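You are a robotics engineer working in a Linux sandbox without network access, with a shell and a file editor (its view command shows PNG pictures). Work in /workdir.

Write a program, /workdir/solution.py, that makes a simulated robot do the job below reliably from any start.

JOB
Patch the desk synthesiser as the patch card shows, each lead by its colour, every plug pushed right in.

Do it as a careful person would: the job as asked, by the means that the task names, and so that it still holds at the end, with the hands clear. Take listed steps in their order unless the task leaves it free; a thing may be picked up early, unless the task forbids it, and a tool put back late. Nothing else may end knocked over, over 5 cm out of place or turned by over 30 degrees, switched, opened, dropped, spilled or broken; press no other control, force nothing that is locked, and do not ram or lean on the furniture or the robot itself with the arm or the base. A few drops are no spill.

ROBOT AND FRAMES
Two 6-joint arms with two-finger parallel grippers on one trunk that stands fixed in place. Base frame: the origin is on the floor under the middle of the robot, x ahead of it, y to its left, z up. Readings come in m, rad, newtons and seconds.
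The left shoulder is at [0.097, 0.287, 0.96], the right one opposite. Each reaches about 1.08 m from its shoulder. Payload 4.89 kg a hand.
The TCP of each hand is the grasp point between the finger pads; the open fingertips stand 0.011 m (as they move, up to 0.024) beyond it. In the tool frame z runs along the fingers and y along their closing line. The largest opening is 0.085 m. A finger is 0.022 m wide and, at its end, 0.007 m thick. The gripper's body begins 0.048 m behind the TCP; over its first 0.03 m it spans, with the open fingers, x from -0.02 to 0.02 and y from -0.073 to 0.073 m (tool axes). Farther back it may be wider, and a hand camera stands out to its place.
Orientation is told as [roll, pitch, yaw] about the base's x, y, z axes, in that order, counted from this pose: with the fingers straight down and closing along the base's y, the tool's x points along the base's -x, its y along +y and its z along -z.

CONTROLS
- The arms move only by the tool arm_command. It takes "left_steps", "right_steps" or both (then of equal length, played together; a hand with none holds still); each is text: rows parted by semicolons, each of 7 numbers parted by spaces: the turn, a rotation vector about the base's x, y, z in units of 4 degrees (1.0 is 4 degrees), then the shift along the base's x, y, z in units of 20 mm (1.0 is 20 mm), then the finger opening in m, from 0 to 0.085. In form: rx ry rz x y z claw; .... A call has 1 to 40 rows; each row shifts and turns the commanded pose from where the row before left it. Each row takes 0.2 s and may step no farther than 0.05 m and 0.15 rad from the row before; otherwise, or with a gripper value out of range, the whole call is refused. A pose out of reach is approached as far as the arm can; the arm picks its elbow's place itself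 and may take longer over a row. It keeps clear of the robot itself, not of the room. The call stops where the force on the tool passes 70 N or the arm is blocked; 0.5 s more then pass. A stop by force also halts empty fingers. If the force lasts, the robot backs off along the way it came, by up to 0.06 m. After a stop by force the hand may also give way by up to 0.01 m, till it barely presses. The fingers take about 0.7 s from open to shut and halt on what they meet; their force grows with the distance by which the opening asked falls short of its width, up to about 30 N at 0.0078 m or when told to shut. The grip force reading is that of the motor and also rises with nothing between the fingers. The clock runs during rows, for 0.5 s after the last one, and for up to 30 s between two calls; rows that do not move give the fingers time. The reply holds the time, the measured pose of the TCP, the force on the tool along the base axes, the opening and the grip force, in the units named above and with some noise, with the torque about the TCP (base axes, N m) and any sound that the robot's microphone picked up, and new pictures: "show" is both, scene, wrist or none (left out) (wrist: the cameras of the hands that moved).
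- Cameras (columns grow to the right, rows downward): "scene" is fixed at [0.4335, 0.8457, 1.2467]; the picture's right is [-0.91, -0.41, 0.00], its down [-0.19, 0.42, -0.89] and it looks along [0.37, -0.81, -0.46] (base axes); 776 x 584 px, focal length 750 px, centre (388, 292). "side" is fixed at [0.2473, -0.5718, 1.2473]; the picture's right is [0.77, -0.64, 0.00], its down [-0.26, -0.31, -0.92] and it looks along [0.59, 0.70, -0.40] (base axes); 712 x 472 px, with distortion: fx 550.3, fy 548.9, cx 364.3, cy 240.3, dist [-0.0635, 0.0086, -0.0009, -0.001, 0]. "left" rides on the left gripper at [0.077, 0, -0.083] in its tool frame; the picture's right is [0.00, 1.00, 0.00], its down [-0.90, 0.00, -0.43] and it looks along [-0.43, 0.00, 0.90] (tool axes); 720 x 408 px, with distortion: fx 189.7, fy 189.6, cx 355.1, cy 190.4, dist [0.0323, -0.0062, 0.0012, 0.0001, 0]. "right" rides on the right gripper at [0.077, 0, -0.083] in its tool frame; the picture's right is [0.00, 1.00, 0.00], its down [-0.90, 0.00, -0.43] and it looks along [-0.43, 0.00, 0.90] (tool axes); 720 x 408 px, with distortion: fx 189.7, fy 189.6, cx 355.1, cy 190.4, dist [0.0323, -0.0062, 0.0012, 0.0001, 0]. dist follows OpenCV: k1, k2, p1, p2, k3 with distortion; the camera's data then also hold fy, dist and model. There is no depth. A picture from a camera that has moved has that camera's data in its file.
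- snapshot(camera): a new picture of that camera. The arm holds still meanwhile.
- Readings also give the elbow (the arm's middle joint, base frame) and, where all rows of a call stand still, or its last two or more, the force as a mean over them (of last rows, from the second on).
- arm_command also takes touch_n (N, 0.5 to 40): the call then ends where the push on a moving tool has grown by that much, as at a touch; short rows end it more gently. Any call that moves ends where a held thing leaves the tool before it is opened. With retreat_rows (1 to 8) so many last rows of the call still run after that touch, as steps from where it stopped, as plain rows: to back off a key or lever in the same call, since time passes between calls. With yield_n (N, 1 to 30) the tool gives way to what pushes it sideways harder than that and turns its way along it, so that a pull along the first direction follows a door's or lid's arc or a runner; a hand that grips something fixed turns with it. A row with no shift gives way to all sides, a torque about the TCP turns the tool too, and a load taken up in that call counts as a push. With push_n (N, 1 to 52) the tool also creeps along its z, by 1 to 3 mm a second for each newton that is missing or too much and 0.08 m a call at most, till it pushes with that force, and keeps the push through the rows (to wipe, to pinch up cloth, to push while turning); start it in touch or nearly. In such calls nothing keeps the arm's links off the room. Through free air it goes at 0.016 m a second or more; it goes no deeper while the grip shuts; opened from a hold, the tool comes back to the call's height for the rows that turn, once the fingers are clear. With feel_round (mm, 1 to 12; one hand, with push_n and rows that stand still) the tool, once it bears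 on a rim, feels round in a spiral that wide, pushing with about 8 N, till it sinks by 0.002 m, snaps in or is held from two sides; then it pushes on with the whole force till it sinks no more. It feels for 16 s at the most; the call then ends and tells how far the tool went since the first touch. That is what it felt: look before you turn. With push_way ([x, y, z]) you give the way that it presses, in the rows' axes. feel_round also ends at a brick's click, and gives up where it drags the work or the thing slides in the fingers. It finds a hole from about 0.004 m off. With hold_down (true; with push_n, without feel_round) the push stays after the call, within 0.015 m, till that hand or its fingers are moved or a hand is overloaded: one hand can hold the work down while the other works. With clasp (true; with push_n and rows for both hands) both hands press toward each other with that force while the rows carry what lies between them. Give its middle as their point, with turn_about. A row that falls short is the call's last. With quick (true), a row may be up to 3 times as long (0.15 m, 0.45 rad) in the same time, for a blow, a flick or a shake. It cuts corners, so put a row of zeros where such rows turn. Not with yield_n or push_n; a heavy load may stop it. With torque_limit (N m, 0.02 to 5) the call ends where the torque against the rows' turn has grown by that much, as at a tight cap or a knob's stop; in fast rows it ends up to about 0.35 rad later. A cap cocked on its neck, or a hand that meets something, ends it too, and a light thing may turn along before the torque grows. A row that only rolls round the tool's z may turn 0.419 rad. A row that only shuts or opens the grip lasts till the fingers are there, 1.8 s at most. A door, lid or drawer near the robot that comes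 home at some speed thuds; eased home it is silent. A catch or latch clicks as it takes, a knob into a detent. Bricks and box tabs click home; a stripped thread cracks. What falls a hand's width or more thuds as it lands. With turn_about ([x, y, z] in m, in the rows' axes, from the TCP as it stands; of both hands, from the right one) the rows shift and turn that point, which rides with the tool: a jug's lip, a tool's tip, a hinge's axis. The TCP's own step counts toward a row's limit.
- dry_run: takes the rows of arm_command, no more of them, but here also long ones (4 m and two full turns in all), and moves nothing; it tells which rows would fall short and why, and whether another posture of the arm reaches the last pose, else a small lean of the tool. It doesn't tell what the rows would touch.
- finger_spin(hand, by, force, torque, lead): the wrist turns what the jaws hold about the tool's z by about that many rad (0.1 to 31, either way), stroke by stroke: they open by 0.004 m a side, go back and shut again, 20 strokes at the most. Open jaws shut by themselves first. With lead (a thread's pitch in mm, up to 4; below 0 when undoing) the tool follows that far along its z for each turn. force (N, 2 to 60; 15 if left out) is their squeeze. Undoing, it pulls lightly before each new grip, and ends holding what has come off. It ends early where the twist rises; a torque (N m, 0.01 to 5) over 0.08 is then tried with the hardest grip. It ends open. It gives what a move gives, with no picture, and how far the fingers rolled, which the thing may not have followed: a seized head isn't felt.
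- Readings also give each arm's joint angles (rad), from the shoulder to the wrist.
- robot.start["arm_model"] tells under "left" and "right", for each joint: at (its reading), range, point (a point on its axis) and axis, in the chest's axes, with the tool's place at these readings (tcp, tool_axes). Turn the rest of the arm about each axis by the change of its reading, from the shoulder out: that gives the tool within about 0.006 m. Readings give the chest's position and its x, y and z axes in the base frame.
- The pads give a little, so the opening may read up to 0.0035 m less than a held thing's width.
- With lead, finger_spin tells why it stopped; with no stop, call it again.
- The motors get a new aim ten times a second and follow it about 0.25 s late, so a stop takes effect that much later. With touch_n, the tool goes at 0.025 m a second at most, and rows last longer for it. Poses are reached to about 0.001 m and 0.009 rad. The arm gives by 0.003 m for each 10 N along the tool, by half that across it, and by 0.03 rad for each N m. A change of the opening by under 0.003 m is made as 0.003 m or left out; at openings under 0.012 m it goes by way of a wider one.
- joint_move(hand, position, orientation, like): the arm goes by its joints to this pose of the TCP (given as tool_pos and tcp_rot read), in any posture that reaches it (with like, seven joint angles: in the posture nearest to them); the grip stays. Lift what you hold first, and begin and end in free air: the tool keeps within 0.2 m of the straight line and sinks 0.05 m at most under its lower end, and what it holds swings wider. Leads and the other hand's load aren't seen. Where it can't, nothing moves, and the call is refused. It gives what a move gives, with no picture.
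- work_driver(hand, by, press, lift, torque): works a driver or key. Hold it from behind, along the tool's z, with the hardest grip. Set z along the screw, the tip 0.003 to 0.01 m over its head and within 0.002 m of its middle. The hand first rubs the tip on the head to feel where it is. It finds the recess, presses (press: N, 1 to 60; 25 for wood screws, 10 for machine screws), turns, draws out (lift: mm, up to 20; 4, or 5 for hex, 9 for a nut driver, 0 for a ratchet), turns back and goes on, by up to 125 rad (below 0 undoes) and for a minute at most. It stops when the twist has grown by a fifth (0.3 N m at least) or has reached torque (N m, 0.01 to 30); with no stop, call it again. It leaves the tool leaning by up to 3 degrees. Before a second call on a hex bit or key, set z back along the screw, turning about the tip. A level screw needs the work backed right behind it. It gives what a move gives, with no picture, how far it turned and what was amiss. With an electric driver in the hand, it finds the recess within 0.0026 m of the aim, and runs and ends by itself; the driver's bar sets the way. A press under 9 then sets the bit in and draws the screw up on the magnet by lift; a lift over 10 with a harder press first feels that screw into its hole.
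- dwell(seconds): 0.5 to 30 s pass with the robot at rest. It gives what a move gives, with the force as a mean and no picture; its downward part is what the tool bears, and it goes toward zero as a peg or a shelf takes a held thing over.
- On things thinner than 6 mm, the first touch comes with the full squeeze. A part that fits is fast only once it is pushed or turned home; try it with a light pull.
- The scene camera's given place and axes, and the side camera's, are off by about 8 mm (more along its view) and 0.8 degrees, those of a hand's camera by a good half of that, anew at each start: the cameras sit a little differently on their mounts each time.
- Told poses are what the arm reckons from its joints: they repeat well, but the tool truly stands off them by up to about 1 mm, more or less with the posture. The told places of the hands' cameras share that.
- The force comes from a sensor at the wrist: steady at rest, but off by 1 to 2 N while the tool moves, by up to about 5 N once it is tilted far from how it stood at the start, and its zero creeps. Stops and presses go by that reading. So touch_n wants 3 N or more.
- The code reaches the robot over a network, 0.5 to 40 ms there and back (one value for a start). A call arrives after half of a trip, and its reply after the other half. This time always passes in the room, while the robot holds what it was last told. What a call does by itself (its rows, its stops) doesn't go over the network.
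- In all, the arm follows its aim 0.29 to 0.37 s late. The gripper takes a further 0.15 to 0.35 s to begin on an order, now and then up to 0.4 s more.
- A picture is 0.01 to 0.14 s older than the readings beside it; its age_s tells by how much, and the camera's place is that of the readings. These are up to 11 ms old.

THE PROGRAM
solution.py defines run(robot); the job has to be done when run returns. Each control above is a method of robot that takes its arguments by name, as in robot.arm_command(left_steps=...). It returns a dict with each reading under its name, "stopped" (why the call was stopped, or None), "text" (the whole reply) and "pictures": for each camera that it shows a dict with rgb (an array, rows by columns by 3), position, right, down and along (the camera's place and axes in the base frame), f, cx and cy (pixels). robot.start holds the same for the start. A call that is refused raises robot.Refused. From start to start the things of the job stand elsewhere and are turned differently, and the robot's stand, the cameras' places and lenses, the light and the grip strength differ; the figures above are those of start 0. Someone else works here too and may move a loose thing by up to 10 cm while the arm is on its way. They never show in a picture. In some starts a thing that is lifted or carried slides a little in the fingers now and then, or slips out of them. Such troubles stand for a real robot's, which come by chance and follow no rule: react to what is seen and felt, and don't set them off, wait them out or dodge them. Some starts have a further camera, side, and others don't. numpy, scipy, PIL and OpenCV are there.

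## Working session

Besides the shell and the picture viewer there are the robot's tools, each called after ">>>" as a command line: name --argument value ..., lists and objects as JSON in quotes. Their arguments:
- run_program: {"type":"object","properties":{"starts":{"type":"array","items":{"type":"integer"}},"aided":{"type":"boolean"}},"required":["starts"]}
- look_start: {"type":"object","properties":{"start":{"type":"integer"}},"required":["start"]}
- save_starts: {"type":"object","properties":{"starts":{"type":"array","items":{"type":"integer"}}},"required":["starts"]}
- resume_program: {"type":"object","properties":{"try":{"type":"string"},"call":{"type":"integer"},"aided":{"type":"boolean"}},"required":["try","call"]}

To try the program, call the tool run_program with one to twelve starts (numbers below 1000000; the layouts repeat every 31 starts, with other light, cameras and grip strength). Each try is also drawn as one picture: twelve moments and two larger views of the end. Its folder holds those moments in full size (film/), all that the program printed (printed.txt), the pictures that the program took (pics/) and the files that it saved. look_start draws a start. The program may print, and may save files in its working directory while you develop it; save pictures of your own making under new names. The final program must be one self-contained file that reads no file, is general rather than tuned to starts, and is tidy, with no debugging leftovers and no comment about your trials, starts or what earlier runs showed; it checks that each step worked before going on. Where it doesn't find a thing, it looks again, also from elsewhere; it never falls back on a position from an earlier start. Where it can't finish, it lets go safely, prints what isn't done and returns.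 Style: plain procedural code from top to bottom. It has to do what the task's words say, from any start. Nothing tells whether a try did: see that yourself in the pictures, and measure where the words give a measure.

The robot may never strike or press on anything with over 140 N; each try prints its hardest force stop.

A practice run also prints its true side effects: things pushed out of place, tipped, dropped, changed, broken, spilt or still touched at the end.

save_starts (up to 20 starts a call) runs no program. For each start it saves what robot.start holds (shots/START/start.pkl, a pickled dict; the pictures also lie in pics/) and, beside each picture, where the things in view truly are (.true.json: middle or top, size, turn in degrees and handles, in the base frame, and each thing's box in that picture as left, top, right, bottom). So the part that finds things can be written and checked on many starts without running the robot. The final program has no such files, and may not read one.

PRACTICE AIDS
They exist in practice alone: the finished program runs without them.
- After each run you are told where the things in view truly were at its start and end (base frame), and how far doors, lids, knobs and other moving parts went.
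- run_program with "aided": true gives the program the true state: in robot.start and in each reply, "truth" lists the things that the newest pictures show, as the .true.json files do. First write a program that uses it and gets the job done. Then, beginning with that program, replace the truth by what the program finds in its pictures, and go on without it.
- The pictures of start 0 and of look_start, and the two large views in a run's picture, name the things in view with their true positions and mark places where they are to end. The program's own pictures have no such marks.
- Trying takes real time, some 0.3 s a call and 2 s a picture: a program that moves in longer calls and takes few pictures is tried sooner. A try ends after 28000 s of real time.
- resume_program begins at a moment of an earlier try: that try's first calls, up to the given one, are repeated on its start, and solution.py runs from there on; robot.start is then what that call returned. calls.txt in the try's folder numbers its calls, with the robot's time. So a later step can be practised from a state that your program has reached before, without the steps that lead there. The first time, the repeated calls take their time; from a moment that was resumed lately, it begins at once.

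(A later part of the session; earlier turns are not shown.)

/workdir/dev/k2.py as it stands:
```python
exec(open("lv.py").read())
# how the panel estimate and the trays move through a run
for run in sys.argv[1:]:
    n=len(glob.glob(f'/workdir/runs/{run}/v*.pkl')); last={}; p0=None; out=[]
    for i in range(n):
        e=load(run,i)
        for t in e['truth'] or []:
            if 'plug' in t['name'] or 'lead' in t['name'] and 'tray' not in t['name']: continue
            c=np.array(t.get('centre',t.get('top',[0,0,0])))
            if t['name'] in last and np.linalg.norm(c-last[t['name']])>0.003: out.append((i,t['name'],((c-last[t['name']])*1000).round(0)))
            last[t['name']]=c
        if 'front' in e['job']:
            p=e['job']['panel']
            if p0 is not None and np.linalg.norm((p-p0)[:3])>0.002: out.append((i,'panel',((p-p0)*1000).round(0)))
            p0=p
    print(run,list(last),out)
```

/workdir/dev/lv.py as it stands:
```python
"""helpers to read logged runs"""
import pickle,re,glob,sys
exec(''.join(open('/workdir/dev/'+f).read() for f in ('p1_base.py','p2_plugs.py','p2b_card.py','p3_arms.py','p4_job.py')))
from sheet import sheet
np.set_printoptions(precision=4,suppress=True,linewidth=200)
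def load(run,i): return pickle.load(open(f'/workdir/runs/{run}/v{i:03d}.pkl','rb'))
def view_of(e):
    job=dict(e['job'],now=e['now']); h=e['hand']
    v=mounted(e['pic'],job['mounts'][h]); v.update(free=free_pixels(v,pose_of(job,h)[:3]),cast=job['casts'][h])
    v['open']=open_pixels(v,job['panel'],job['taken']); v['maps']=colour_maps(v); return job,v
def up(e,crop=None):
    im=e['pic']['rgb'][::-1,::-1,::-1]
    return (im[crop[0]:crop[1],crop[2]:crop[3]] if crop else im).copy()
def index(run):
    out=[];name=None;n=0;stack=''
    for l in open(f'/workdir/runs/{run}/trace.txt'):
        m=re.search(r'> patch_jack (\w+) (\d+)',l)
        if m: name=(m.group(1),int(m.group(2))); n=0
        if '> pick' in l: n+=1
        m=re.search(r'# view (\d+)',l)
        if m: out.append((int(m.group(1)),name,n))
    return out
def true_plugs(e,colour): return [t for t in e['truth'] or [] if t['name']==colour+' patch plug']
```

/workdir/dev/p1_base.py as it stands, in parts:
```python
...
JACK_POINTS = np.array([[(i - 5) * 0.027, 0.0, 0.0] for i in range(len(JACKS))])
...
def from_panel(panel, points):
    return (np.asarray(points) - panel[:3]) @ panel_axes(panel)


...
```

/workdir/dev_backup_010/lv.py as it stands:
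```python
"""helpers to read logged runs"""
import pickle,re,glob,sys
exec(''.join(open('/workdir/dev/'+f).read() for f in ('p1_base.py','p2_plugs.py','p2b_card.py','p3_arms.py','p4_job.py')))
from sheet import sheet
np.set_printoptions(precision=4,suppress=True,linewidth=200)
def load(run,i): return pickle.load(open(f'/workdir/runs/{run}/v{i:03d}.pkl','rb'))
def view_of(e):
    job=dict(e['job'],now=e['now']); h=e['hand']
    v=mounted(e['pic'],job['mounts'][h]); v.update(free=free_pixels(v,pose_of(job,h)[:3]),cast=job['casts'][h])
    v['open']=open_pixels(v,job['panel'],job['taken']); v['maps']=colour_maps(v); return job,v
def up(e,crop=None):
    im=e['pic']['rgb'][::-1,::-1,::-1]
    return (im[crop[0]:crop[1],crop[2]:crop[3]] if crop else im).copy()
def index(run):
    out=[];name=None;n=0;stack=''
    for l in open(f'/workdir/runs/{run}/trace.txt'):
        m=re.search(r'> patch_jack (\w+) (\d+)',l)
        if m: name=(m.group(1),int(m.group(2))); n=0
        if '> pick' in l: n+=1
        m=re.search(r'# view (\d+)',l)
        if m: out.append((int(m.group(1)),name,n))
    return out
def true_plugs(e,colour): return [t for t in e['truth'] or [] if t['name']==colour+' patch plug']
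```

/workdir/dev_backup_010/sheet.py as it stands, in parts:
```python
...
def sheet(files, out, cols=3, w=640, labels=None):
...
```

```bash
cd /workdir/dev; python3 tr.py 014_start63 014_start70 | sed -E 's/( o NOGRIP){3,}/ (o NOGRIP)+/g; s/( o){4,}/ o+/g' | cut -c1-900
```

```text
== 014_start63
 o o
blue 3 c28 t42 r49: o P(y0.0 l0.21 r0.00 w24) <drop at [-102. -81. 82.]> heard: thud'] FAIL o P(y-0.0 l0.03 r-0.28 w18) LD o c? P(y-0.3 l0.21 r0.00 w24)! LD o <slide 4.5> P(y-0.4 l0.21 r0.00 w24) roll-0.00 <drop at [-54. -81. 64.]> heard: thud'] FAIL o P(y-0.2 l0.03 r0.00 w18) o c? <slide 7.4> P(y-0.5 l0.21 r0.00 w18) <drop at [-57. -84. 74.]> heard: thud'] FAIL o c? P(y-0.4 l0.21 r0.00 w24)! LD o <slide 4.6> P(y-0.5 l0.21 r0.00 w24) roll-0.00 [-29.1:1x -26.5:3F] FAIL LD
blue 10 c178 t312 r495: o P(y-0.1 l0.03 r0.00 w18) o P(y-0.2 l0.21 r0.00 w18) o c? P(y-0.5 l0.03 r0.00 w18) LD o P(y-0.6 l0.21 r0.00 w24) <rise -5.4> roll-0.00 [-30.3:3x -24.7:4F -24.8:3 -23.5:18 -19.7:25 -15.9:17S -15.9:3]
white 7 c249 t435 r682: o P(y0.0 l0.21 r0.00 w24) roll0.000 [-22.4:3 -18.0:9 -13.8:9S -13.8:4]
white 4 c279 t494 r793: o P(y-0.5 l0.21 r0.00 w24) roll0.000 [-21.5:4 -19.2:14 -15.3:14S -15.3:6]
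yellow 2 c308 t551 r913: o P(y0.0 l0.21 r0.00 w24) roll-0.00 <drop at [-81. -42. 15.]> FAIL o P(y0.3 l0.21 r0.00 w24) roll-0.00 [-22.8:4 -17.5:9 -16.1:11S -16.1:4]
yellow 5 c363 t657 r1090: o c? c? o c? o+ c? o+ c? o c? o o c? o P(y-0.4 l0.21 r0.00 w24) o c? o o c? o c? o c? o+ c? o c? o c? o c? o c? c? o c? o o o
green 6 c483 t850 r1290: o P(y0.0 l0.21 r0.00 w24) <drop at [353. -71. 35.]> FAIL o P(y0.8 l0.21 r0.00 w24) roll0.000 [-22.3:7 -19.9:15 -15.8:17S -15.7:7]
green 0 c527 t932 r1431: o <slide 5.7> P(y-1.1 l0.21 r0.00 w24) roll0.500 <drop at [-85. -82. 65.]> FAIL o <slide 6.6> P(y0.7 l0.21 r0.00 w24) roll-0.00 <drop at [-136. -55. 27.]> FAIL o P(y0.5 l0.21 r0.00 w24) roll-0.00 [-28.3:1x -24.4:4F -24.7:2 -24.3:22 -21.2:33 -16.3:22 -16.2:30 -16.2:37 -14.3:33 -11.5:33 -11.4:7 B -8.9:2 -50.2:2 -50.6:2 -31.1:2 -31.1:2]
red 1 c619 t1118 r1821: o P(y0.0 l0.03 r0.28 w18) LD o P(y0.1 l0.21 r0.00 w24) roll-0.10 [-22.3:4 -17.9:9 -15.7:14S -15.8:4]
red 9 c663 t1197 r1993: o P(y0.7 l0.21 r0.00 w24) roll-0.00 <drop at [108. -41. 14.]> FAIL o c? P(y-1.1 l0.21 r0.00 w24) <rise -5.0> <drop at [ 92. -69. 57.]> heard: thud'] FAIL o P(y-1.3 l0.21 r0.00 w24) <drop at [ 90. -65. 35.]> FAIL o c? P(y-1.2 l0.21 r0.00 w24) roll0.100 [-29.4:1x -22.3:3F -22.5:0 -22.1:14 -16.3:18S -16.4:7]
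again 0 roll-0.00 [ B -23.5:1 -49.6:2 -49.7:1 -42.6:3x -42.0:20 -39.2:28 -39.1:32 -34.8:25S -34.9:5] True
blue 3 c788 t1448 r2572: o P(y1.0 l0.03 r-0.28 w18) LD heard: pop'] o P(y1.5 l0.03 r0.28 w18)! o P(y1.5 l0.03 r0.28 w18)! o P(y1.5 l0.03 r-0.28 w18)! o P(y1.5 l0.03 r0.40 w18)! LD o+ <slide 6.7> P(y-0.4 l0.21 r0.00 w24)! o <slide -8.6> P(y-0.4 l0.21 r0.00 w18) STOP<row 6 (right hand): the force on the tool passed its limit>! o P(y-0.4 l0.03 r0.28 w18) STOP<row 8 (right hand): the force on the tool passed its limit>!
yellow 5 c877 t1605 r3013: o P(y-0.7 l0.21 r0.00 w24)! o STOP<row 8 (left hand): the force on the tool passed its limit a> <slide 7.3> P(y-0.7 l0.21 r0.00 w18)! o P(y-0.7 l0.03 r0.28 w18) STOP<row 3 (left hand): the force on the tool passed its limit a>! o P(y-0.7 l0.03 r0.40 w18)! o P(y-0.7 l0.03 r0.60 w18)! o P(y-0.7 l0.21 r0.00 w24) STOP<row 4 (left hand): the force on the tool passed its limit a>! o P(y-0.7 l0.21 r0.00 w24)! o P(y-0.7 l0.03 r0.28 w18) STOP<row 6 (left hand): the force on the tool passed its limit a>!
blue 3 c947 t1715 r3202:
== 014_start70
 o o
blue 3 c28 t44 r52: o <slide -4.6> P(y-0.1 l0.21 r0.00 w24) roll-0.00 [-22.2:4 -17.8:8 -16.3:16 -15.4:19 -12.2:16S -12.2:5]
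blue 10 c59 t103 r170: o P(y0.2 l0.03 r-0.28 w18) LD o P(y0.4 l0.21 r0.00 w24) <drop at [ 20. -100. 100.]> heard: thud'] FAIL o P(y-0.4 l0.03 r0.00 w18) o NOGRIP o P(y-0.4 l0.03 r0.28 w18) o NOGRIP o c? NOGRIP o c? NOGRIP
white 7 c133 t231 r353: o P(y0.2 l0.21 r0.00 w24) roll0.000 <drop at [ 54. -35. -0.]> FAIL o P(y0.6 l0.03 r-0.60 w18) (o NOGRIP)+
white 4 c194 t344 r526: (o NOGRIP)+
yellow 2 c226 t391 r583: o P(y-0.1 l0.21 r0.00 w24) roll-0.10 [-22.7:4 -17.6:8 -15.5:14S -15.5:3]
yellow 5 c256 t451 r696: o P(y0.3 l0.21 r0.00 w24) roll-0.00 [-23.1:6 -20.1:17 -15.5:16S -15.5:7]
green 6 c285 t507 r815: o P(y0.1 l0.21 r0.00 w24) <drop at [178. -95. 71.]> heard: thud'] FAIL o <slide 5.5> P(y-0.2 l0.21 r0.00 w24) roll0.100 <drop at [ 27. -55. 27.]> FAIL o P(y-0.5 l0.21 r0.00 w24) <rise 2.5> roll0.100 [-29.8:2x -21.2:4F -21.0:2 -20.8:17 -16.8:21 -14.9:21S -14.8:9]
green 0 c358 t653 r1070: o <slide 8.4> P(y-0.3 l0.21 r0.00 w24)! o P(y-0.3 l0.21 r0.00 w18)! o <slide 8.7> P(y-0.3 l0.21 r0.00 w18)! o P(y-0.3 l0.21 r0.00 w18)! o P(y-0.3 l0.21 r0.00 w24)! o P(y-0.3 l0.21 r0.00 w18)! o P(y-0.3 l0.21 r0.00 w18)! o P(y-0.3 l0.21 r0.00 w24)!
red 1 c422 t743 r1235: o P(y-0.1 l0.03 r0.28 w18) LD o P(y0.0 l0.03 r-0.28 w18) LD o P(y0.1 l0.21 r0.00 w24) <rise 3.9> roll-0.00 [-28.8:3x -14.9:3S -14.9:4 -14.9:4]
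red 9 c482 t856 r1423: o P(y0.4 l0.21 r0.00 w24) roll-0.00 [-22.0:5 -17.6:9 -15.1:15S -15.1:5]
blue 10 c516 t926 r1554: (o NOGRIP)+ o c? NOGRIP o c? NOGRIP o NOGRIP
white 7 c553 t980 r1618: (o NOGRIP)+
white 4 c586 t1031 r1677: (o NOGRIP)+
green 0 c618 t1078 r1736: o P(y-0.3 l0.21 r0.00 w24)! o P(y-0.4 l0.21 r0.00 w18)! o P(y-0.3 l0.21 r0.00 w24)! o P(y-0.3 l0.21 r0.00 w18)! o P(y-0.4 l0.21 r0.00 w24)! o P(y-0.3 l0.21 r0.00 w18)! o P(y-0.4 l0.21 r0.00 w24)! o <slide 6.0> P(y-0.3 l0.21 r0.00 w18)!
blue 10 c688 t1181 r1940: (o NOGRIP)+ o c? NOGRIP (o NOGRIP)+
white 7 c723 t1233 r2007: (o NOGRIP)+
white 4 c756 t1283 r2069: (o NOGRIP)+
green 0 c788 t1330 r2128: o <slide 5.5> P(y-0.4 l0.21 r0.00 w24)! o <slide 7.5> P(y-0.3 l0.21 r0.00 w18)! o P(y-0.4 l0.21 r0.00 w24)! o <slide -6.6> P(y-0.4 l0.21 r0.00 w18)! o P(y-0.4 l0.21 r0.00 w18)! o P(y-0.3 l0.21 r0.00 w18)! o P(y-0.3 l0.21 r0.00 w24)! o P(y-0.4 l0.21 r0.00 w18)!
```

```bash
cd /workdir/dev && python3 tr.py 014_start77 014_start83 | sed -E 's/( o NOGRIP){3,}/ (o NOGRIP)+/g; s/( o){4,}/ o+/g' | cut -c1-800
```

```text
== 014_start77
 o o
blue 3 c28 t42 r50: o P(y-0.1 l0.21 r0.00 w24) roll-0.00 [-22.3:4 -18.5:13 -15.3:14S -15.4:5]
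blue 10 c57 t99 r162: o P(y0.2 l0.03 r-0.28 w18) LD o P(y0.3 l0.21 r0.00 w24) <drop at [-58. -97. 81.]> FAIL o P(y-0.4 l0.03 r0.60 w18)! o P(y-0.4 l0.03 r0.60 w18)! o P(y-0.4 l0.03 r0.60 w18)! o P(y-0.4 l0.03 r0.60 w18)! o P(y-0.4 l0.03 r0.60 w18)! o P(y-0.4 l0.03 r0.60 w18)!
white 7 c141 t244 r418: o <slide 4.9> P(y0.1 l0.21 r0.00 w24) roll0.000 [-25.8:2x -24.1:14 -20.0:19S -20.0:8]
white 4 c171 t301 r532: o P(y-0.3 l0.21 r0.00 w24) roll0.000 [-26.3:2x -21.5:6 -19.3:17 -14.8:14S -14.8:5]
yellow 2 c201 t358 r645: o P(y-0.0 l0.21 r0.00 w24) <rise 5.9> <drop at [-136. -98. 83.]> FAIL o <slide -3.9> P(y0.3 l0.21 r0.00 w24) <drop at [-117. -97. 88.]> heard: thud'] FAIL o P(y-0.1 l0.21 r0.00 w18) roll-0.00 [-22.2:3 -19.2:13 -15.3:14S -15.2:5]
yellow 5 c261 t472 r855: o o P(y-0.6 l0.03 r0.28 w18) LD o P(y-0.2 l0.21 r0.00 w24)! LD o P(y0.0 l0.21 r0.00 w24) roll-0.10 [-24.8:2x -21.9:10 -20.0:21 -15.1:18S -15.0:5]
green 6 c323 t582 r1073: o P(y0.1 l0.21 r0.00 w24) <drop at [ 83. -87. 89.]> heard: thud'] FAIL o <slide 5.3> P(y-0.4 l0.21 r0.00 w24) roll0.000 [-26.4:2x -24.1:13 -21.3:24S -21.2:8]
green 0 c368 t667 r1208: o P(y-0.3 l0.21 r0.00 w24) FAIL o P(y1.2 l0.21 r0.00 w24) roll-0.00 [] FAIL LD o <slide 5.6> P(y0.1 l0.21 r0.00 w18) roll-0.00 [-34.4:2x -26.8:6] FAIL LD o P(y-0.4 l0.03 r-0.28 w18) LD o P(y-0.3 l0.21 r0.00 w24) <drop at [-165. -109. 47.]> FAIL o P(y-0.5 l0.03 r-0.28 w18) LD o P(y-0.3 l0.21 r0.00 w24) roll-0.00 <drop at [-118. -105. 75.]> FAIL o P(y-1.3 l0.21 r0.00 w24) roll-0.00 <drop at [-135. -70. 40.]> FAIL
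red 1 c545 t1000 r2074: o P(y-0.0 l0.03 r0.28 w18) LD o P(y0.1 l0.21 r0.00 w24) roll-0.00 [-31.9:3x -27.0:2F] FAIL LD o P(y0.1 l0.21 r0.00 w24) <rise -3.8> roll-0.00 [-34.0:5x -31.8:8] FAIL LD o o o c? o+ c? o+
red 9 c669 t1240 r2726: o o o P(y-0.6 l0.03 r-0.28 w18)! o P(y-1.0 l0.03 r0.40 w18) LD o P(y-0.8 l0.21 r0.00 w24) roll-0.00 [-31.9:2x -24.9:4F -24.8:3 -24.4:18 -19.5:23 -17.8:25 -15.2:24 -14.7:28 -14.3:33 -12.7:33 -12.7:13 B -13.1:11 -45.9:1 -46.8:1 -42.9:2x -42.2:20 -32.1:4 -32.1:4]
again 9 roll0.100 [ B -24.5:2 -49.5:1 -50.2:5 -45.0:4x -44.8:18 -41.7:26 -39.7:26 -37.1:27 -34.9:26 -32.8:26 -32.9:17] False
blue 10 c773 t1430 r3115: o o P(y-0.2 l0.21 r0.00 w24)! o P(y-0.2 l0.21 r0.00 w18)! o o P(y-0.2 l0.03 r-0.28 w18)! o o c? o+ c? o+
green 0 c849 t1550 r3283: o P(y-1.2 l0.21 r0.00 w24) roll-0.00 <drop at [-136. -46. 16.]> FAIL o P(y-1.1 l0.21 r0.00 w24) roll-0.00 [-28.8:0x -28.6:9] FAIL LD o P(y-0.4 l0.21 r0.00 w24) roll-0.00 [-31.9:1x -30.9:9] FAIL LD
== 014_start83
 o o
white 7 c28 t42 r50: o <slide 3.9> P(y0.1 l0.21 r0.00 w24) roll0.000 [-24.2:2x -23.5:13 -18.8:17S -18.7:7]
white 4 c58 t103 r164: o P(y-0.4 l0.21 r0.00 w24) roll0.000 [-21.8:4 -18.0:8 -14.4:10S -14.3:6]
blue 3 c87 t160 r279: o P(y-0.4 l0.21 r0.00 w24) <drop at [-259. 3. 35.]> FAIL o P(y-0.6 l0.21 r0.00 w24)! LD o P(y-0.5 l0.03 r-0.28 w18) LD o P(y-0.7 l0.21 r0.00 w24) o c? P(y-0.7 l0.03 r-0.40 w18)! o c? P(y-0.7 l0.21 r0.00 w24) roll-0.10 [-22.2:5 -18.4:13 -15.6:14S -15.5:3]
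blue 10 c186 t334 r573: (o NOGRIP)+
yellow 2 c218 t380 r627: o P(y-0.4 l0.21 r0.00 w24) roll-0.00 [-23.3:7 -18.1:12S -18.2:2]
yellow 5 c246 t434 r740: o P(y0.3 l0.21 r0.00 w24) roll-0.00 [-23.0:4 -18.3:9 -16.1:16S -16.0:3]
green 6 c275 t491 r862: o P(y0.1 l0.21 r0.00 w24) <rise -4.1> roll0.000 <drop at [ 26. -41. 18.]> FAIL o P(y0.6 l0.21 r0.00 w24) <drop at [ 20. -81. 70.]> heard: thud'] FAIL o P(y1.1 l0.03 r-0.28 w18) LD o <slide -6.4> P(y1.3 l0.21 r0.00 w24) <drop at [ 73. -131. 0.]> FAIL o P(y1.3 l0.21 r0.00 w24) roll0.000 [-23.9:0x -21.4:11 -19.5:20 -15.6:18S -15.7:8]
green 0 c378 t694 r1166: o P(y-1.0 l0.21 r0.00 w24) roll0.300 [-23.0:5 -20.3:15 -16.0:15S -15.9:7]
red 1 c407 t752 r1288: o P(y-0.4 l0.03 r0.28 w18) LD o <slide 3.9> P(y-0.3 l0.21 r0.00 w24) <drop at [-326. 23. 56.]> heard: thud'] FAIL o P(y-0.4 l0.21 r0.00 w24) <drop at [-268. 8. 57.]> heard: thud'] FAIL o <slide 8.1> P(y-0.3 l0.21 r0.00 w24) <drop at [-272. 13. 44.]> FAIL o P(y-0.6 l0.03 r-0.28 w18)! o c? o c? o o c? o+ c? o c? o o c? o+
red 9 c530 t957 r1518: o c? o c? o o P(y-0.6 l0.21 r0.00 w24) o+
blue 10 c597 t1056 r1627: o P(y0.7 l0.03 r-0.60 w18)! STOP<row 2 (left hand): the held thing left the tool; the comman> o P(y-2.4 l0.03 r0.60 w18) STOP<row 37 (left hand): the force on the tool passed its limit>! o o c? P(y0.7 l0.03 r-0.60 w18)! o o c? P(y0.7 l0.03 r-0.60 w18) STOP<row 13 (left hand): the force on the tool passed its limit>! o o P(y0.7 l0.03 r-0.60 w18) STOP<row 13 (left hand): the force on the tool passed its limit>! o o c? P(y0.7 l0.03 r-0.60 w18)! LD o o P(y0.8 l0.03 r-0.60 w18)! o o c? P(y-2.4 l0.03 r0.60 w18)!
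red 1 c683 t1217 r1890: o+ c? o+
red 9 c724 t1277 r1962: o+ c? o+
blue 10 c772 t1345 r2043: o P(y0.8 l0.03 r-0.60 w18)! STOP<row 2 (left hand): the held thing left the tool; the comman> o P(y-2.4 l0.03 r0.60 w18) STOP<row 1 (left hand): the held thing left the tool; the comman>! o P(y0.8 l0.03 r-0.60 w18)! o P(y-2.4 l0.03 r0.60 w18)! STOP<row 3 (left hand): the held thing left the tool; the comman> o o P(y0.7 l0.03 r-0.60 w18)! o P(y-2.4 l0.03 r0.60 w18)! o P(y0.8 l0.03 r-0.60 w18)! o P(y-2.3 l0.03 r0.60 w18)!
red 1 c839 t1498 r2313: o+ c? o+
red 9 c880 t1559 r2390: o+ c? o c? o+
```

View /workdir/runs/014_start77/film.png

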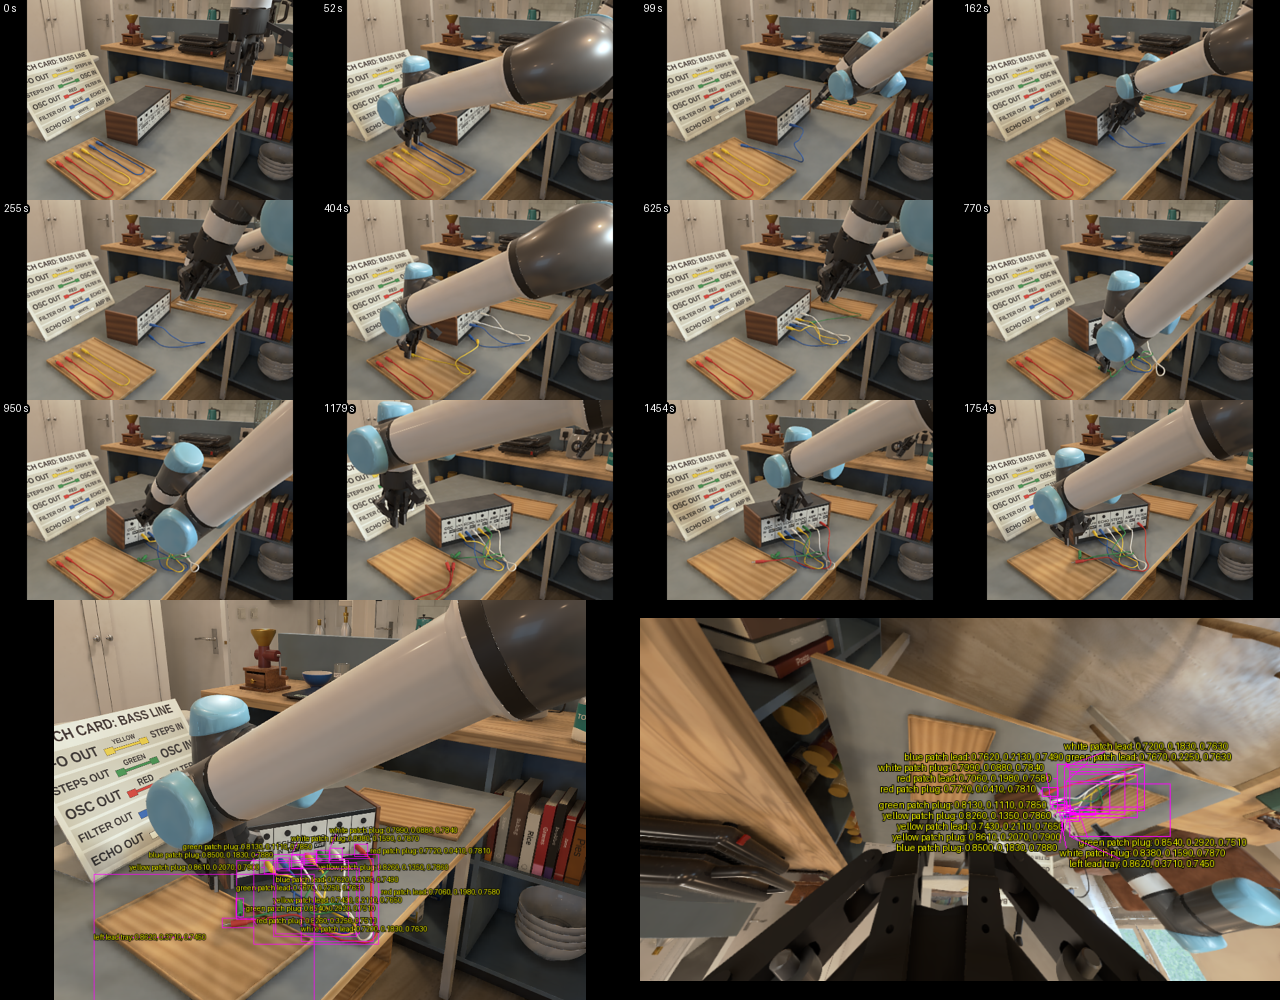

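```bash
cd /workdir/dev && python3 k2.py 014_start77 014_start63 014_start70 014_start83 | cut -c1-1500; awk '/> patch_jack green 0/{f=1} f{print; n++} n>62{exit}' ../runs/014_start77/trace.txt | cut -c1-210
```

```text
014_start77 ['left lead tray', 'empty can', 'desk synthesiser', 'right lead tray'] [(78, 'desk synthesiser', array([-86.,  34.,   7.])), (81, 'panel', array([ -93.,    8.,    0., -522.])), (87, 'panel', array([ 20.,  50.,   0., -34.])), (88, 'desk synthesiser', array([3., 0., 0.])), (88, 'panel', array([  8.,  -8.,   0., -15.])), (99, 'panel', array([ -2.,  11.,   0., -39.])), (101, 'panel', array([ 3., -1.,  0., -8.])), (107, 'panel', array([ 3., -2.,  0., -9.])), (113, 'panel', array([-2.,  3.,  0.,  4.])), (114, 'desk synthesiser', array([3., 0., 0.])), (114, 'panel', array([ 1., -2.,  0.,  3.])), (115, 'panel', array([-2.,  5.,  0., 23.])), (119, 'panel', array([  6.,  -2.,   0., -56.])), (151, 'panel', array([  4.,   4.,   0., -34.])), (153, 'desk synthesiser', array([3., 0., 0.])), (154, 'panel', array([  5.,  -4.,   0., -28.])), (155, 'panel', array([-4.,  1.,  0., 37.])), (156, 'panel', array([  5.,   2.,   0., -25.])), (158, 'desk synthesiser', array([6., 0., 0.])), (189, 'panel', array([ 2., -4.,  0., 52.])), (190, 'panel', array([ 1., -2.,  0.,  2.])), (194, 'panel', array([-0.,  4.,  0., -9.])), (195, 'desk synthesiser', array([ 4., -1.,  0.])), (195, 'panel', array([ 2., -2.,  0., -5.])), (200, 'panel', array([  6.,   4.,   0., -73.])), (201, 'desk synthesiser', array([ 5., -1.,  0.])), (201, 'panel', array([  5., -12.,   0.,  -2.]))]
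014_start63 ['empty can', 'right lead tray', 'left lead tray', 'desk synthesiser'] [(150, 'panel', array([  5.,   1.,   0., -42.])), (155, 'desk synthesiser', array([ 6., -1.,  0.])), (189, 'left lead tray', array([-1.,  6.,  0.])), (192, 'desk synthesiser', array([-23.,  23.,   0.])), (204, 'desk synthesiser', array([4., 0., 0.])), (215, 'panel', array([-16.,  26.,   0., -48.]))]
014_start70 ['left lead tray', 'right lead tray', 'desk synthesiser'] []
014_start83 ['left lead tray', 'right lead tray', 'desk synthesiser'] []
  > patch_jack green 0 call 368 t 666.6 real 1208
    > overview [0.9245 -0.2533 0.7504] 0.0000 call 368 t 666.6 real 1208
       # view 76
    < overview <d>
    > loose_plugs <d> green [0.9245 -0.2533 0.7504] 0.2400 call 370 t 670.6 real 1212
    < loose_plugs ([0.8529 -0.0093 0.7454 -0.2989 0.0000])
    > close_look green [0.8529 -0.0093 0.7454 -0.2989 0.0000] call 370 t 670.6 real 1212
       # view 77
      > loose_plugs <d> green [0.8529 -0.0093 0.7454 -0.2989 0.0000] 0.0600 call 372 t 673.5 real 1216
      < loose_plugs ([0.8478 -0.0071 0.7454 -0.2872 0.0000])
    < close_look (right, <d>, [0.8478 -0.0071 0.7454 -0.2872 0.0000])
    > choose_grips right <d> [0.8478 -0.0071 0.7454 -0.2872 0.0000] call 372 t 673.5 real 1216
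    < choose_grips (([0.8449 -0.0062 0.7454 -0.2872 0.2100 0.0000], 0.0240, True), ([0.8449 -0.0062 0.7454 -0.2872 0.2100 0.0000], 0.0180, True), ([0.8449 -0.0062 0.7454 -0.2872 0.0300 0.2800], 0.0180, False), 
    > pick right [0.8478 -0.0071 0.7454 -0.2872 0.0000] [0.8449 -0.0062 0.7454 -0.2872 0.2100 0.0000] 0.0240 call 372 t 673.5 real 1216
       . r 8 P [ 55.8 -45.1  -4.3] [-16.8  12.2   0.1] F [-0.3, -0.2, 1.1] w 0.0236  
      > feel_floor right [0.8449 -0.0062 0.7454 -0.2872 0.2100 0.0000] 0.7399 call 373 t 676.3 real 1220
         . r 19 P [ 56.  -46.  -34.4] [-16.2  11.9  -0.1] F [-0.2, -1.5, 1.7] w 0.0236 stopped in row 16 (right hand): the force on the tool changed by as mu 
      < feel_floor 0.7403
       . r 1 P [ 55.9 -45.9 -34.2] [-16.2  11.9  -0.1] F [-0.3, -1.5, 1.8] w 0.0236  
       . r 3 P [ 55.9 -45.9 -34.1] [-16.2  11.9  -0.1] F [-0.8, -0.3, 0.9] w 0.0108  
    < pick -0.0000
    > plug_in right green 0 {reach:0.0300, rise:-0.0000, lean:0.2080} call 377 t 683.9 real 1242
      > carry right [0.7772 0.0579 0.8799 0.1903 0.6500 0.0000] 0.0750 call 377 t 683.9 real 1242
      < carry None
    < plug_in None
    > put_back right green 0 call 378 t 686.9 real 1263
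    < put_back None
    > overview [0.7651 0.0555 0.8971] -0.0000 call 381 t 691.0 real 1276
       # view 78
    < overview <d>
    > loose_plugs <d> green [0.7651 0.0555 0.8971] 0.2400 call 384 t 696.9 real 1281
    < loose_plugs ([0.6683 0.0641 0.7454 1.1717 0.0000], [0.7952 0.1037 0.7454 -0.2634 0.0000])
    > close_look green [0.6683 0.0641 0.7454 1.1717 0.0000] call 384 t 696.9 real 1282
       # view 79
      > loose_plugs <d> green [0.6683 0.0641 0.7454 1.1717 0.0000] 0.0600 call 386 t 701.4 real 1286
      < loose_plugs ([0.6682 0.0648 0.7454 1.1654 -0.0000])
    < close_look (left, <d>, [0.6682 0.0648 0.7454 1.1654 -0.0000])
    > choose_grips left <d> [0.6682 0.0648 0.7454 1.1654 -0.0000] call 386 t 701.4 real 1287
    < choose_grips (([0.6670 0.0620 0.7454 1.1654 0.2100 0.0000], 0.0240, True), ([0.6670 0.0620 0.7454 1.1654 0.2100 0.0000], 0.0180, True), ([0.6670 0.0620 0.7454 1.1654 0.0300 0.0000], 0.0180, False), ([0.66
    > pick left [0.6682 0.0648 0.7454 1.1654 -0.0000] [0.6670 0.0620 0.7454 1.1654 0.2100 0.0000] 0.0240 call 386 t 701.4 real 1287
       . l 3 P [ -45.2 -207.4   -4.6] [66.6 12.4  0.1] F [-0.3, 0.2, 0.6] w 0.024  
      > feel_floor left [0.6670 0.0620 0.7454 1.1654 0.2100 0.0000] 0.7399 call 387 t 703.6 real 1289
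         . l 19 P [ -44.9 -207.2  -34.7] [66.5 11.9  0. ] F [-0.1, 0.3, 0.5] w 0.024 stopped in row 15 (left hand): the force on the tool changed by as muc 
      < feel_floor 0.7401
       . l 1 P [ -44.7 -207.4  -33.9] [66.5 11.9  0. ] F [-0.1, 0.5, 0.6] w 0.024  
       . l 3 P [ -44.7 -207.3  -33.9] [66.5 11.9  0. ] F [-0.2, 0.4, 0.7] w 0.0108  
    < pick -0.0005
    > plug_in left green 0 {reach:0.0300, rise:-0.0005, lean:0.2070} call 391 t 711.0 real 1295
      > carry left [0.7602 0.1463 0.8799 0.1903 0.6500 0.0000] 0.0750 call 391 t 711.0 real 1295
      < carry None
      > update_panel left call 392 t 714.8 real 1311
         # view 80
      < update_panel <d>
      > plan_hands left 0 {reach:0.0300, rise:-0.0005, lean:0.2070} call 393 t 714.8 real 1312
      < plan_hands (-0.0000, [0.8811 0.0954 0.8649 1.1000 0.5000 0.0000])
      > hold_case right [0.8811 0.0954 0.8649 1.1000 0.5000 0.0000] call 393 t 714.8 real 1312
         . r 15 P [-60.   79.2 120.2] [63.  28.4 -0.2] F [-0.2, -1.4, -0.2] w 0.0  
        > feel_floor right [0.8811 0.0954 0.8649 1.1000 0.5000 0.0000] 0.8589 call 394 t 719.0 real 1321
           . r 19 P [-59.2  80.7  90.9] [63.  28.7  0.3] F [0.6, -0.9, 0.8] w 0.0 stopped in row 12 (right hand): the force on the tool changed by as mu 
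        < feel_floor 0.8628
         . r 5 P [-59.5  81.7  90.9] [62.9 29.9 -0.4] F [-2.2, -4.1, 33.1] w 0.0  
      < hold_case True
      > update_panel left call 397 t 725.0 real 1334
```

```bash
cd /workdir/dev && cat > k6.py <<'E'
exec(open("lv.py").read())
# last close look (or overview) of each patch_jack that did not end in the jack
def stuck(run):
    out=[];cur=None;views=[];ok=False
    for l in open(f'/workdir/runs/{run}/trace.txt'):
        m=re.search(r'> patch_jack (\w+) (\d+)',l)
        if m: cur=(m.group(1),int(m.group(2)));views=[];ok=False
        m=re.search(r'# view (\d+)',l)
        if m: views.append(int(m.group(1)))
        if '< plug_in home' in l or '< plug_in part' in l: ok=True
        if '< patch_jack' in l and not ok: out.append((cur,views))
    return out
ims=[];lab=[]
for run in sys.argv[1:]:
    seen=set()
    for cur,views in stuck(run):
        if cur in seen: continue
        seen.add(cur)
        es=[(i,load(run,i)) for i in views]
        cl=[(i,e) for i,e in es if e['tag'].endswith('close_look')] or es
        i,e=cl[-1]
        tp=true_plugs(e,cur[0])
        print(run,cur,i,[((from_panel(e['job']['panel'],t['centre'])*1000).round(0),round(t['turn']+90-np.degrees(e['job']['panel'][3])) if 'turn' in t else {k:v for k,v in t.items() if 'deg' in k or 'yaw' in k},t.get('tilt')) for t in tp])
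        ims.append(up(e,(100,408,160,560))); lab.append(f'{run[-2:]} {i} {cur[0]} {cur[1]}')
sheet(ims,'/workdir/view/k6.png',cols=4,w=480,labels=lab)
E
python3 k6.py 014_start63 014_start70 014_start77 014_start83 | sed 's/array//g'
```

```text
014_start63 ('blue', 3) 34 [(([-86., -40., -34.]), {'yaw': -87.0}, 90), (([-31., -46., -34.]), {'yaw': -125.0}, 85)]
014_start63 ('yellow', 5) 122 [(([-72., -23., -35.]), {'yaw': -110.0}, 90), (([-81., -10.,   0.]), {'yaw': -104.0}, 89)]
014_start70 ('blue', 10) 36 [(([-54., -11.,  -0.]), {'yaw': -97.0}, 90), (([-29., -22., -32.]), {'yaw': -127.0}, 73)]
014_start70 ('white', 7) 55 [(([258.,  62., -29.]), {'yaw': -113.0}, 86), (([ 68., -19., -35.]), {'yaw': -55.0}, 90)]
014_start70 ('white', 4) 71 [(([258.,  62., -29.]), {'yaw': -113.0}, 86), (([ 68., -19., -35.]), {'yaw': -55.0}, 90)]
014_start70 ('green', 0) 112 [(([ 16., -24., -35.]), {'yaw': 72.0}, 90), (([ 27., -11.,  -1.]), {'yaw': 81.0}, 92)]
014_start77 ('blue', 10) 34 [(([-53., -11.,   0.]), {'yaw': -78.0}, 91), (([-85., -21., -35.]), {'yaw': -112.0}, 90)]
014_start77 ('green', 0) 103 [(([ 23., -20.,   5.]), {'yaw': 70.0}, 90), (([-113.,  -89.,  -32.]), {'yaw': -149.0}, 79)]
014_start77 ('red', 1) 133 [(([-158., -124.,  -30.]), {'yaw': -141.0}, 90), (([-173., -118.,  -27.]), {'yaw': -126.0}, 100)]
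014_start83 ('blue', 10) 58 [(([-138.,  -21.,  -34.]), {'yaw': -54.0}, 90), (([-54., -11.,  -0.]), {'yaw': -102.0}, 89)]
014_start83 ('red', 1) 123 [(([-262.,   39.,  -29.]), {'yaw': 59.0}, 90), (([-251.,   31.,  -29.]), {'yaw': 50.0}, 90)]
014_start83 ('red', 9) 134 [(([-262.,   39.,  -29.]), {'yaw': 59.0}, 90), (([-251.,   31.,  -29.]), {'yaw': 50.0}, 90)]
```

View /workdir/view/k6.png

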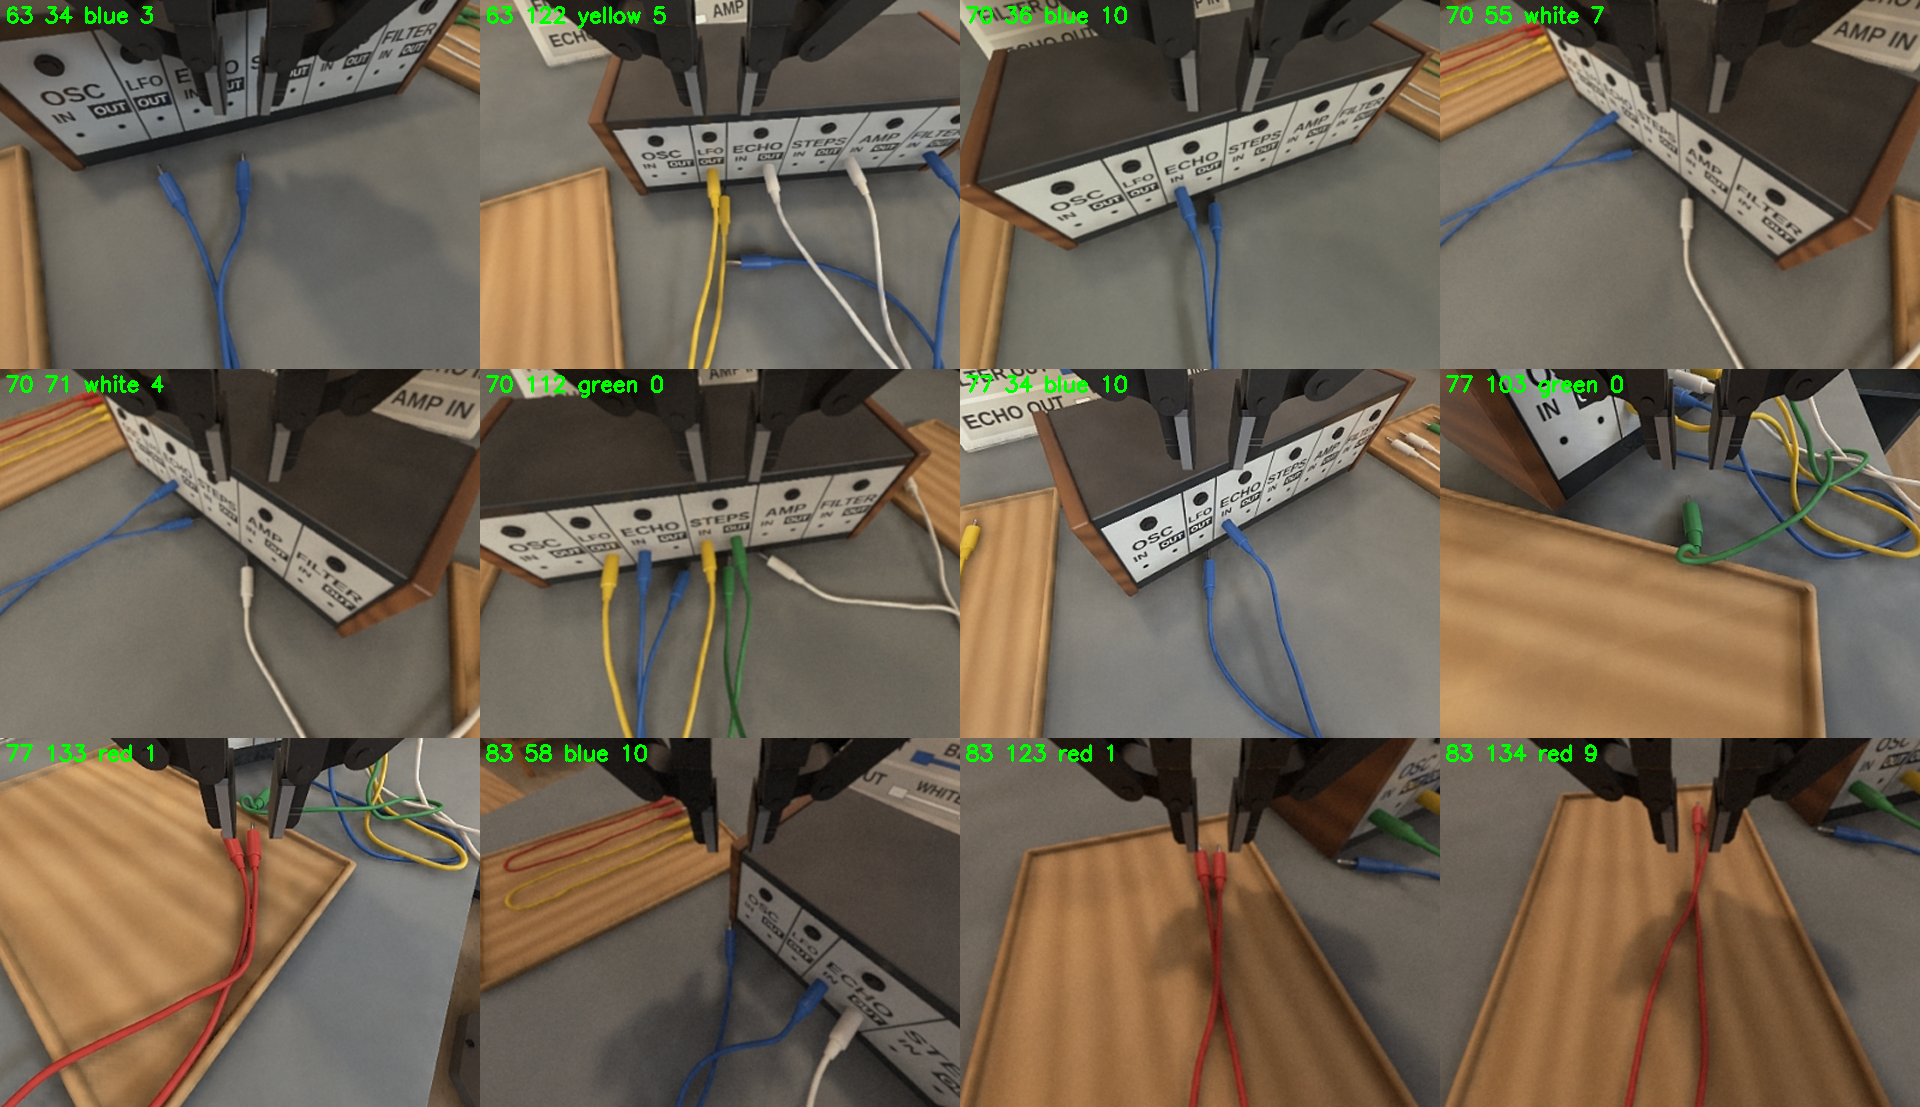

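```bash
cd /workdir/dev && cat > k7.py <<'E'
exec(open("lv.py").read())
# every pick in front of the panel: place, taken jacks near, result
for run in sys.argv[1:]:
    L=open(f'/workdir/runs/{run}/trace.txt').read().splitlines(); v=None; prev=None
    for k,l in enumerate(L):
        m=re.search(r'# view (\d+)',l)
        if m: v=int(m.group(1))
        m=re.search(r'> patch_jack (\w+)',l)
        if m: col=m.group(1)
        if '> pick' in l:
            a=[np.array([float(x) for x in s.split()]) for s in re.findall(r'\[(.*?)\]',l)]
            e=load(run,v); job=e['job']; p=from_panel(job['panel'],a[0][:3])*1000
            if abs(p[0])>185: continue
            j=next(i for i in range(k,len(L)) if '< pick' in L[i])
            w=re.search(r' w (\S+)',L[j-1]); felt=[x for x in L[k:j] if '< feel_floor' in x][0].split()[-1]
            near=min([abs(JACK_POINTS[t,0]*1000-p[0]) for t in job['taken']]+[999])
            tp=true_plugs(e,col); err=min([np.linalg.norm(t['centre']-a[0][:3]) for t in tp]+[1])*1000
            key=(p[:2]/5).round().tolist()
            if key==prev: continue
            prev=key
            print(run[-2:],v,col,p[:2].round(0),'yaw %.1f'%(a[0][3]-job['panel'][3]),'roll %.1f'%a[1][5],'near %.0f'%near,'err %.0f'%err,'felt',felt,'w',w.group(1) if w else '')
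E
python3 k7.py 014_start63 014_start70 014_start77 014_start83; echo; python3 k7.py 013_start85 013_start90 013_start65 013_start75 013_start79 013_start91 012_start47 012_start54; grep -h "stopped in row" ../runs/014*/calls.txt | head -0; grep -ho "stopped in row 5 ([a-z]* hand): .*" ../runs/014*/trace.txt | sed -E 's/.*hand\): //' | cut -c1-50| sort | uniq -c; grep feel_round ../runs/014_start77/calls.txt | cut -c1-400 | head
```

```text
63 19 blue [-71. -49.] yaw -0.0 roll 0.0 near 999 err 2 felt 0.7436 w 0.0109
63 21 blue [-36. -51.] yaw -0.2 roll 0.0 near 999 err 2 felt 0.7399 w 0.0109
63 26 blue [ -76. -148.] yaw 3.2 roll 0.0 near 999 err 103 felt 0.7399 w 0.0046
63 29 blue [-57. -47.] yaw -0.2 roll 0.0 near 999 err 2 felt 0.7399 w 0.0109
63 32 blue [-63. -46.] yaw -0.2 roll 0.0 near 999 err 2 felt 0.7436 w 0.0109
63 34 blue [-32. -48.] yaw -0.3 roll 0.0 near 999 err 2 felt 0.7399 w 0.0109
63 40 blue [ -53. -187.] yaw 3.3 roll 0.0 near 999 err 104 felt 0.7402 w 0.0038
63 42 blue [ -55. -165.] yaw 0.1 roll 0.0 near 999 err 82 felt 0.7401 w 0.0021
63 45 blue [-39. -86.] yaw -0.3 roll 0.0 near 999 err 2 felt 0.7399 w 0.0109
63 47 blue [ -4. -98.] yaw -0.3 roll 0.0 near 999 err 2 felt 0.7399 w 0.0109
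63 96 yellow [-78. -45.] yaw -0.2 roll 0.0 near 3 err 21 felt 0.7395 w 0.0028
63 140 green [-117.  -93.] yaw 1.0 roll 0.0 near 36 err 3 felt 0.7396 w 0.0109
63 145 green [-145.  -55.] yaw 0.8 roll 0.0 near 64 err 3 felt 0.7399 w 0.0109
63 165 red [ 87. -51.] yaw -0.8 roll 0.0 near 33 err 2 felt 0.7405 w 0.0109
63 167 red [ 93. -63.] yaw -1.0 roll 0.0 near 39 err 2 felt 0.7402 w 0.0109
63 170 red [ 90. -60.] yaw -0.9 roll 0.0 near 36 err 2 felt 0.7402 w 0.0109
63 180 blue [-40. -80.] yaw 1.3 roll -0.3 near 13 err 2 felt 0.7394 w 0.0109
63 182 blue [-147. -198.] yaw 1.8 roll 0.3 near 12 err 3 felt 0.7542 w 
63 186 blue [-142. -201.] yaw 1.8 roll -0.3 near 7 err 4 felt 0.7522 w 0.0059
63 188 blue [-145. -200.] yaw 1.8 roll 0.4 near 10 err 2 felt 0.7489 w 0.0101
63 193 blue [114. -39.] yaw -0.1 roll 0.0 near 6 err 35 felt 0.7774 w 
63 195 blue [121. -38.] yaw -0.1 roll 0.0 near 13 err 35 felt 0.8573 w 
63 197 blue [121. -36.] yaw -0.1 roll 0.3 near 13 err 35 felt 0.8585 w 
63 199 yellow [-61. -50.] yaw -0.4 roll 0.0 near 20 err 2 felt 0.7803 w 
63 205 yellow [-60. -47.] yaw -0.4 roll 0.4 near 21 err 2 felt 0.7727 w 
70 24 blue [ -69. -115.] yaw 2.9 roll 0.0 near 15 err 101 felt 0.7400 w 0.0027
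70 28 blue [ -72. -121.] yaw 2.8 roll 0.3 near 18 err 107 felt 0.7391 w 0.0031
70 43 white [ 66. -23.] yaw 0.7 roll -0.6 near 120 err 2 felt 0.7389 w 0.0
70 92 green [127. -93.] yaw -0.4 roll 0.0 near 127 err 2 felt 0.7399 w 0.0109
70 98 green [ 16. -27.] yaw -0.2 roll 0.0 near 11 err 3 felt 0.7777 w 
77 24 blue [-87. -23.] yaw -0.6 roll 0.6 near 33 err 2 felt 0.7490 w 
77 52 yellow [-85. -89.] yaw -0.3 roll 0.0 near 31 err 1 felt 0.7401 w 0.0108
77 59 yellow [-99. -68.] yaw -0.8 roll 0.3 near 18 err 2 felt 0.7398 w 0.0108
77 61 yellow [-149.  -25.] yaw -0.4 roll 0.0 near 68 err 2 felt 0.7420 w 0.0108
77 77 green [ 57. -43.] yaw -0.5 roll 0.0 near 3 err 8 felt 0.7403 w 0.0108
77 79 green [ -47. -206.] yaw 1.0 roll 0.0 near 7 err 2 felt 0.7401 w 0.0108
77 91 green [-163. -108.] yaw -0.0 roll -0.3 near 82 err 1 felt 0.7447 w 0.0108
77 93 green [-180. -108.] yaw 0.1 roll 0.0 near 99 err 2 felt 0.7449 w 0.0108
77 95 green [-164. -110.] yaw -0.2 roll -0.3 near 83 err 1 felt 0.7445 w 0.0108
77 97 green [-184. -108.] yaw 0.1 roll 0.0 near 103 err 2 felt 0.7448 w 0.0108
77 103 green [-114.  -90.] yaw -0.8 roll 0.0 near 33 err 3 felt 0.7400 w 0.0108
77 145 red [-173. -118.] yaw -0.1 roll -0.3 near 92 err 3 felt 0.7484 w 0.0
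77 147 red [-152. -131.] yaw -0.6 roll 0.4 near 71 err 2 felt 0.7443 w 0.0103
77 149 red [-169. -120.] yaw -0.3 roll 0.0 near 88 err 2 felt 0.7449 w 0.0108
77 160 blue [-49. -38.] yaw 0.3 roll 0.0 near 5 err 44 felt 0.7612 w 
77 162 blue [-52. -33.] yaw 0.3 roll 0.0 near 2 err 43 felt 0.7546 w 
77 187 green [-108.  -81.] yaw -0.7 roll 0.0 near 27 err 3 felt 0.7400 w 0.0108
77 192 green [-123.  -64.] yaw -0.7 roll 0.0 near 42 err 3 felt 0.7399 w 0.0108
77 198 green [-154. -143.] yaw 0.0 roll 0.0 near 73 err 2 felt 0.7448 w 0.0108
83 35 blue [-141.  -55.] yaw -0.5 roll -0.4 near 114 err 2 felt 0.7545 w 
83 77 green [ 18. -55.] yaw 0.8 roll 0.0 near 18 err 3 felt 0.7404 w 0.0109
83 79 green [ 25. -82.] yaw 1.3 roll -0.3 near 25 err 3 felt 0.7399 w 0.0109
83 81 green [  76. -131.] yaw 1.5 roll 0.0 near 22 err 1 felt 0.7398 w 0.0109
83 83 green [  82. -127.] yaw 1.5 roll 0.0 near 28 err 2 felt 0.7399 w 0.0109
83 156 blue [-131.  -26.] yaw 0.9 roll -0.6 near 4 err 7 felt 0.7699 w 
83 158 blue [-133.  -25.] yaw 0.9 roll 0.6 near 2 err 6 felt 0.7793 w 
83 162 blue [-132.  -25.] yaw 0.9 roll -0.6 near 3 err 6 felt 0.7715 w 
83 222 blue [-132.  -28.] yaw 1.0 roll -0.6 near 3 err 6 felt 0.7694 w 
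83 235 blue [-134.  -27.] yaw 1.0 roll -0.6 near 1 err 5 felt 0.7679 w 
83 237 blue [-132.  -28.] yaw 1.0 roll 0.6 near 3 err 7 felt 0.7681 w 

85 26 blue [  91. -201.] yaw -0.8 roll 0.0 near 145 err 2 felt 0.7399 w 0.0109
90 62 green [-138. -206.] yaw 1.3 roll 0.0 near 57 err 3 felt 0.7451 w 0.0109
75 80 red [ 133. -104.] yaw -0.6 roll 0.0 near 2 err 2 felt 0.7398 w 0.0108
54 91 blue [135. -39.] yaw -0.7 roll 0.4 near 27 err 2 felt 0.7401 w 0.0102
54 100 blue [ 180. -118.] yaw -0.9 roll 0.0 near 72 err 2 felt 0.7453 w 0.0109
      2 it sank and bears again, or is held fro 
      5 it sank and bears again, or is held from 
      1 it sank and bears again, or is held from ['heard: 
      1 the force on the tool changed by as much 
```

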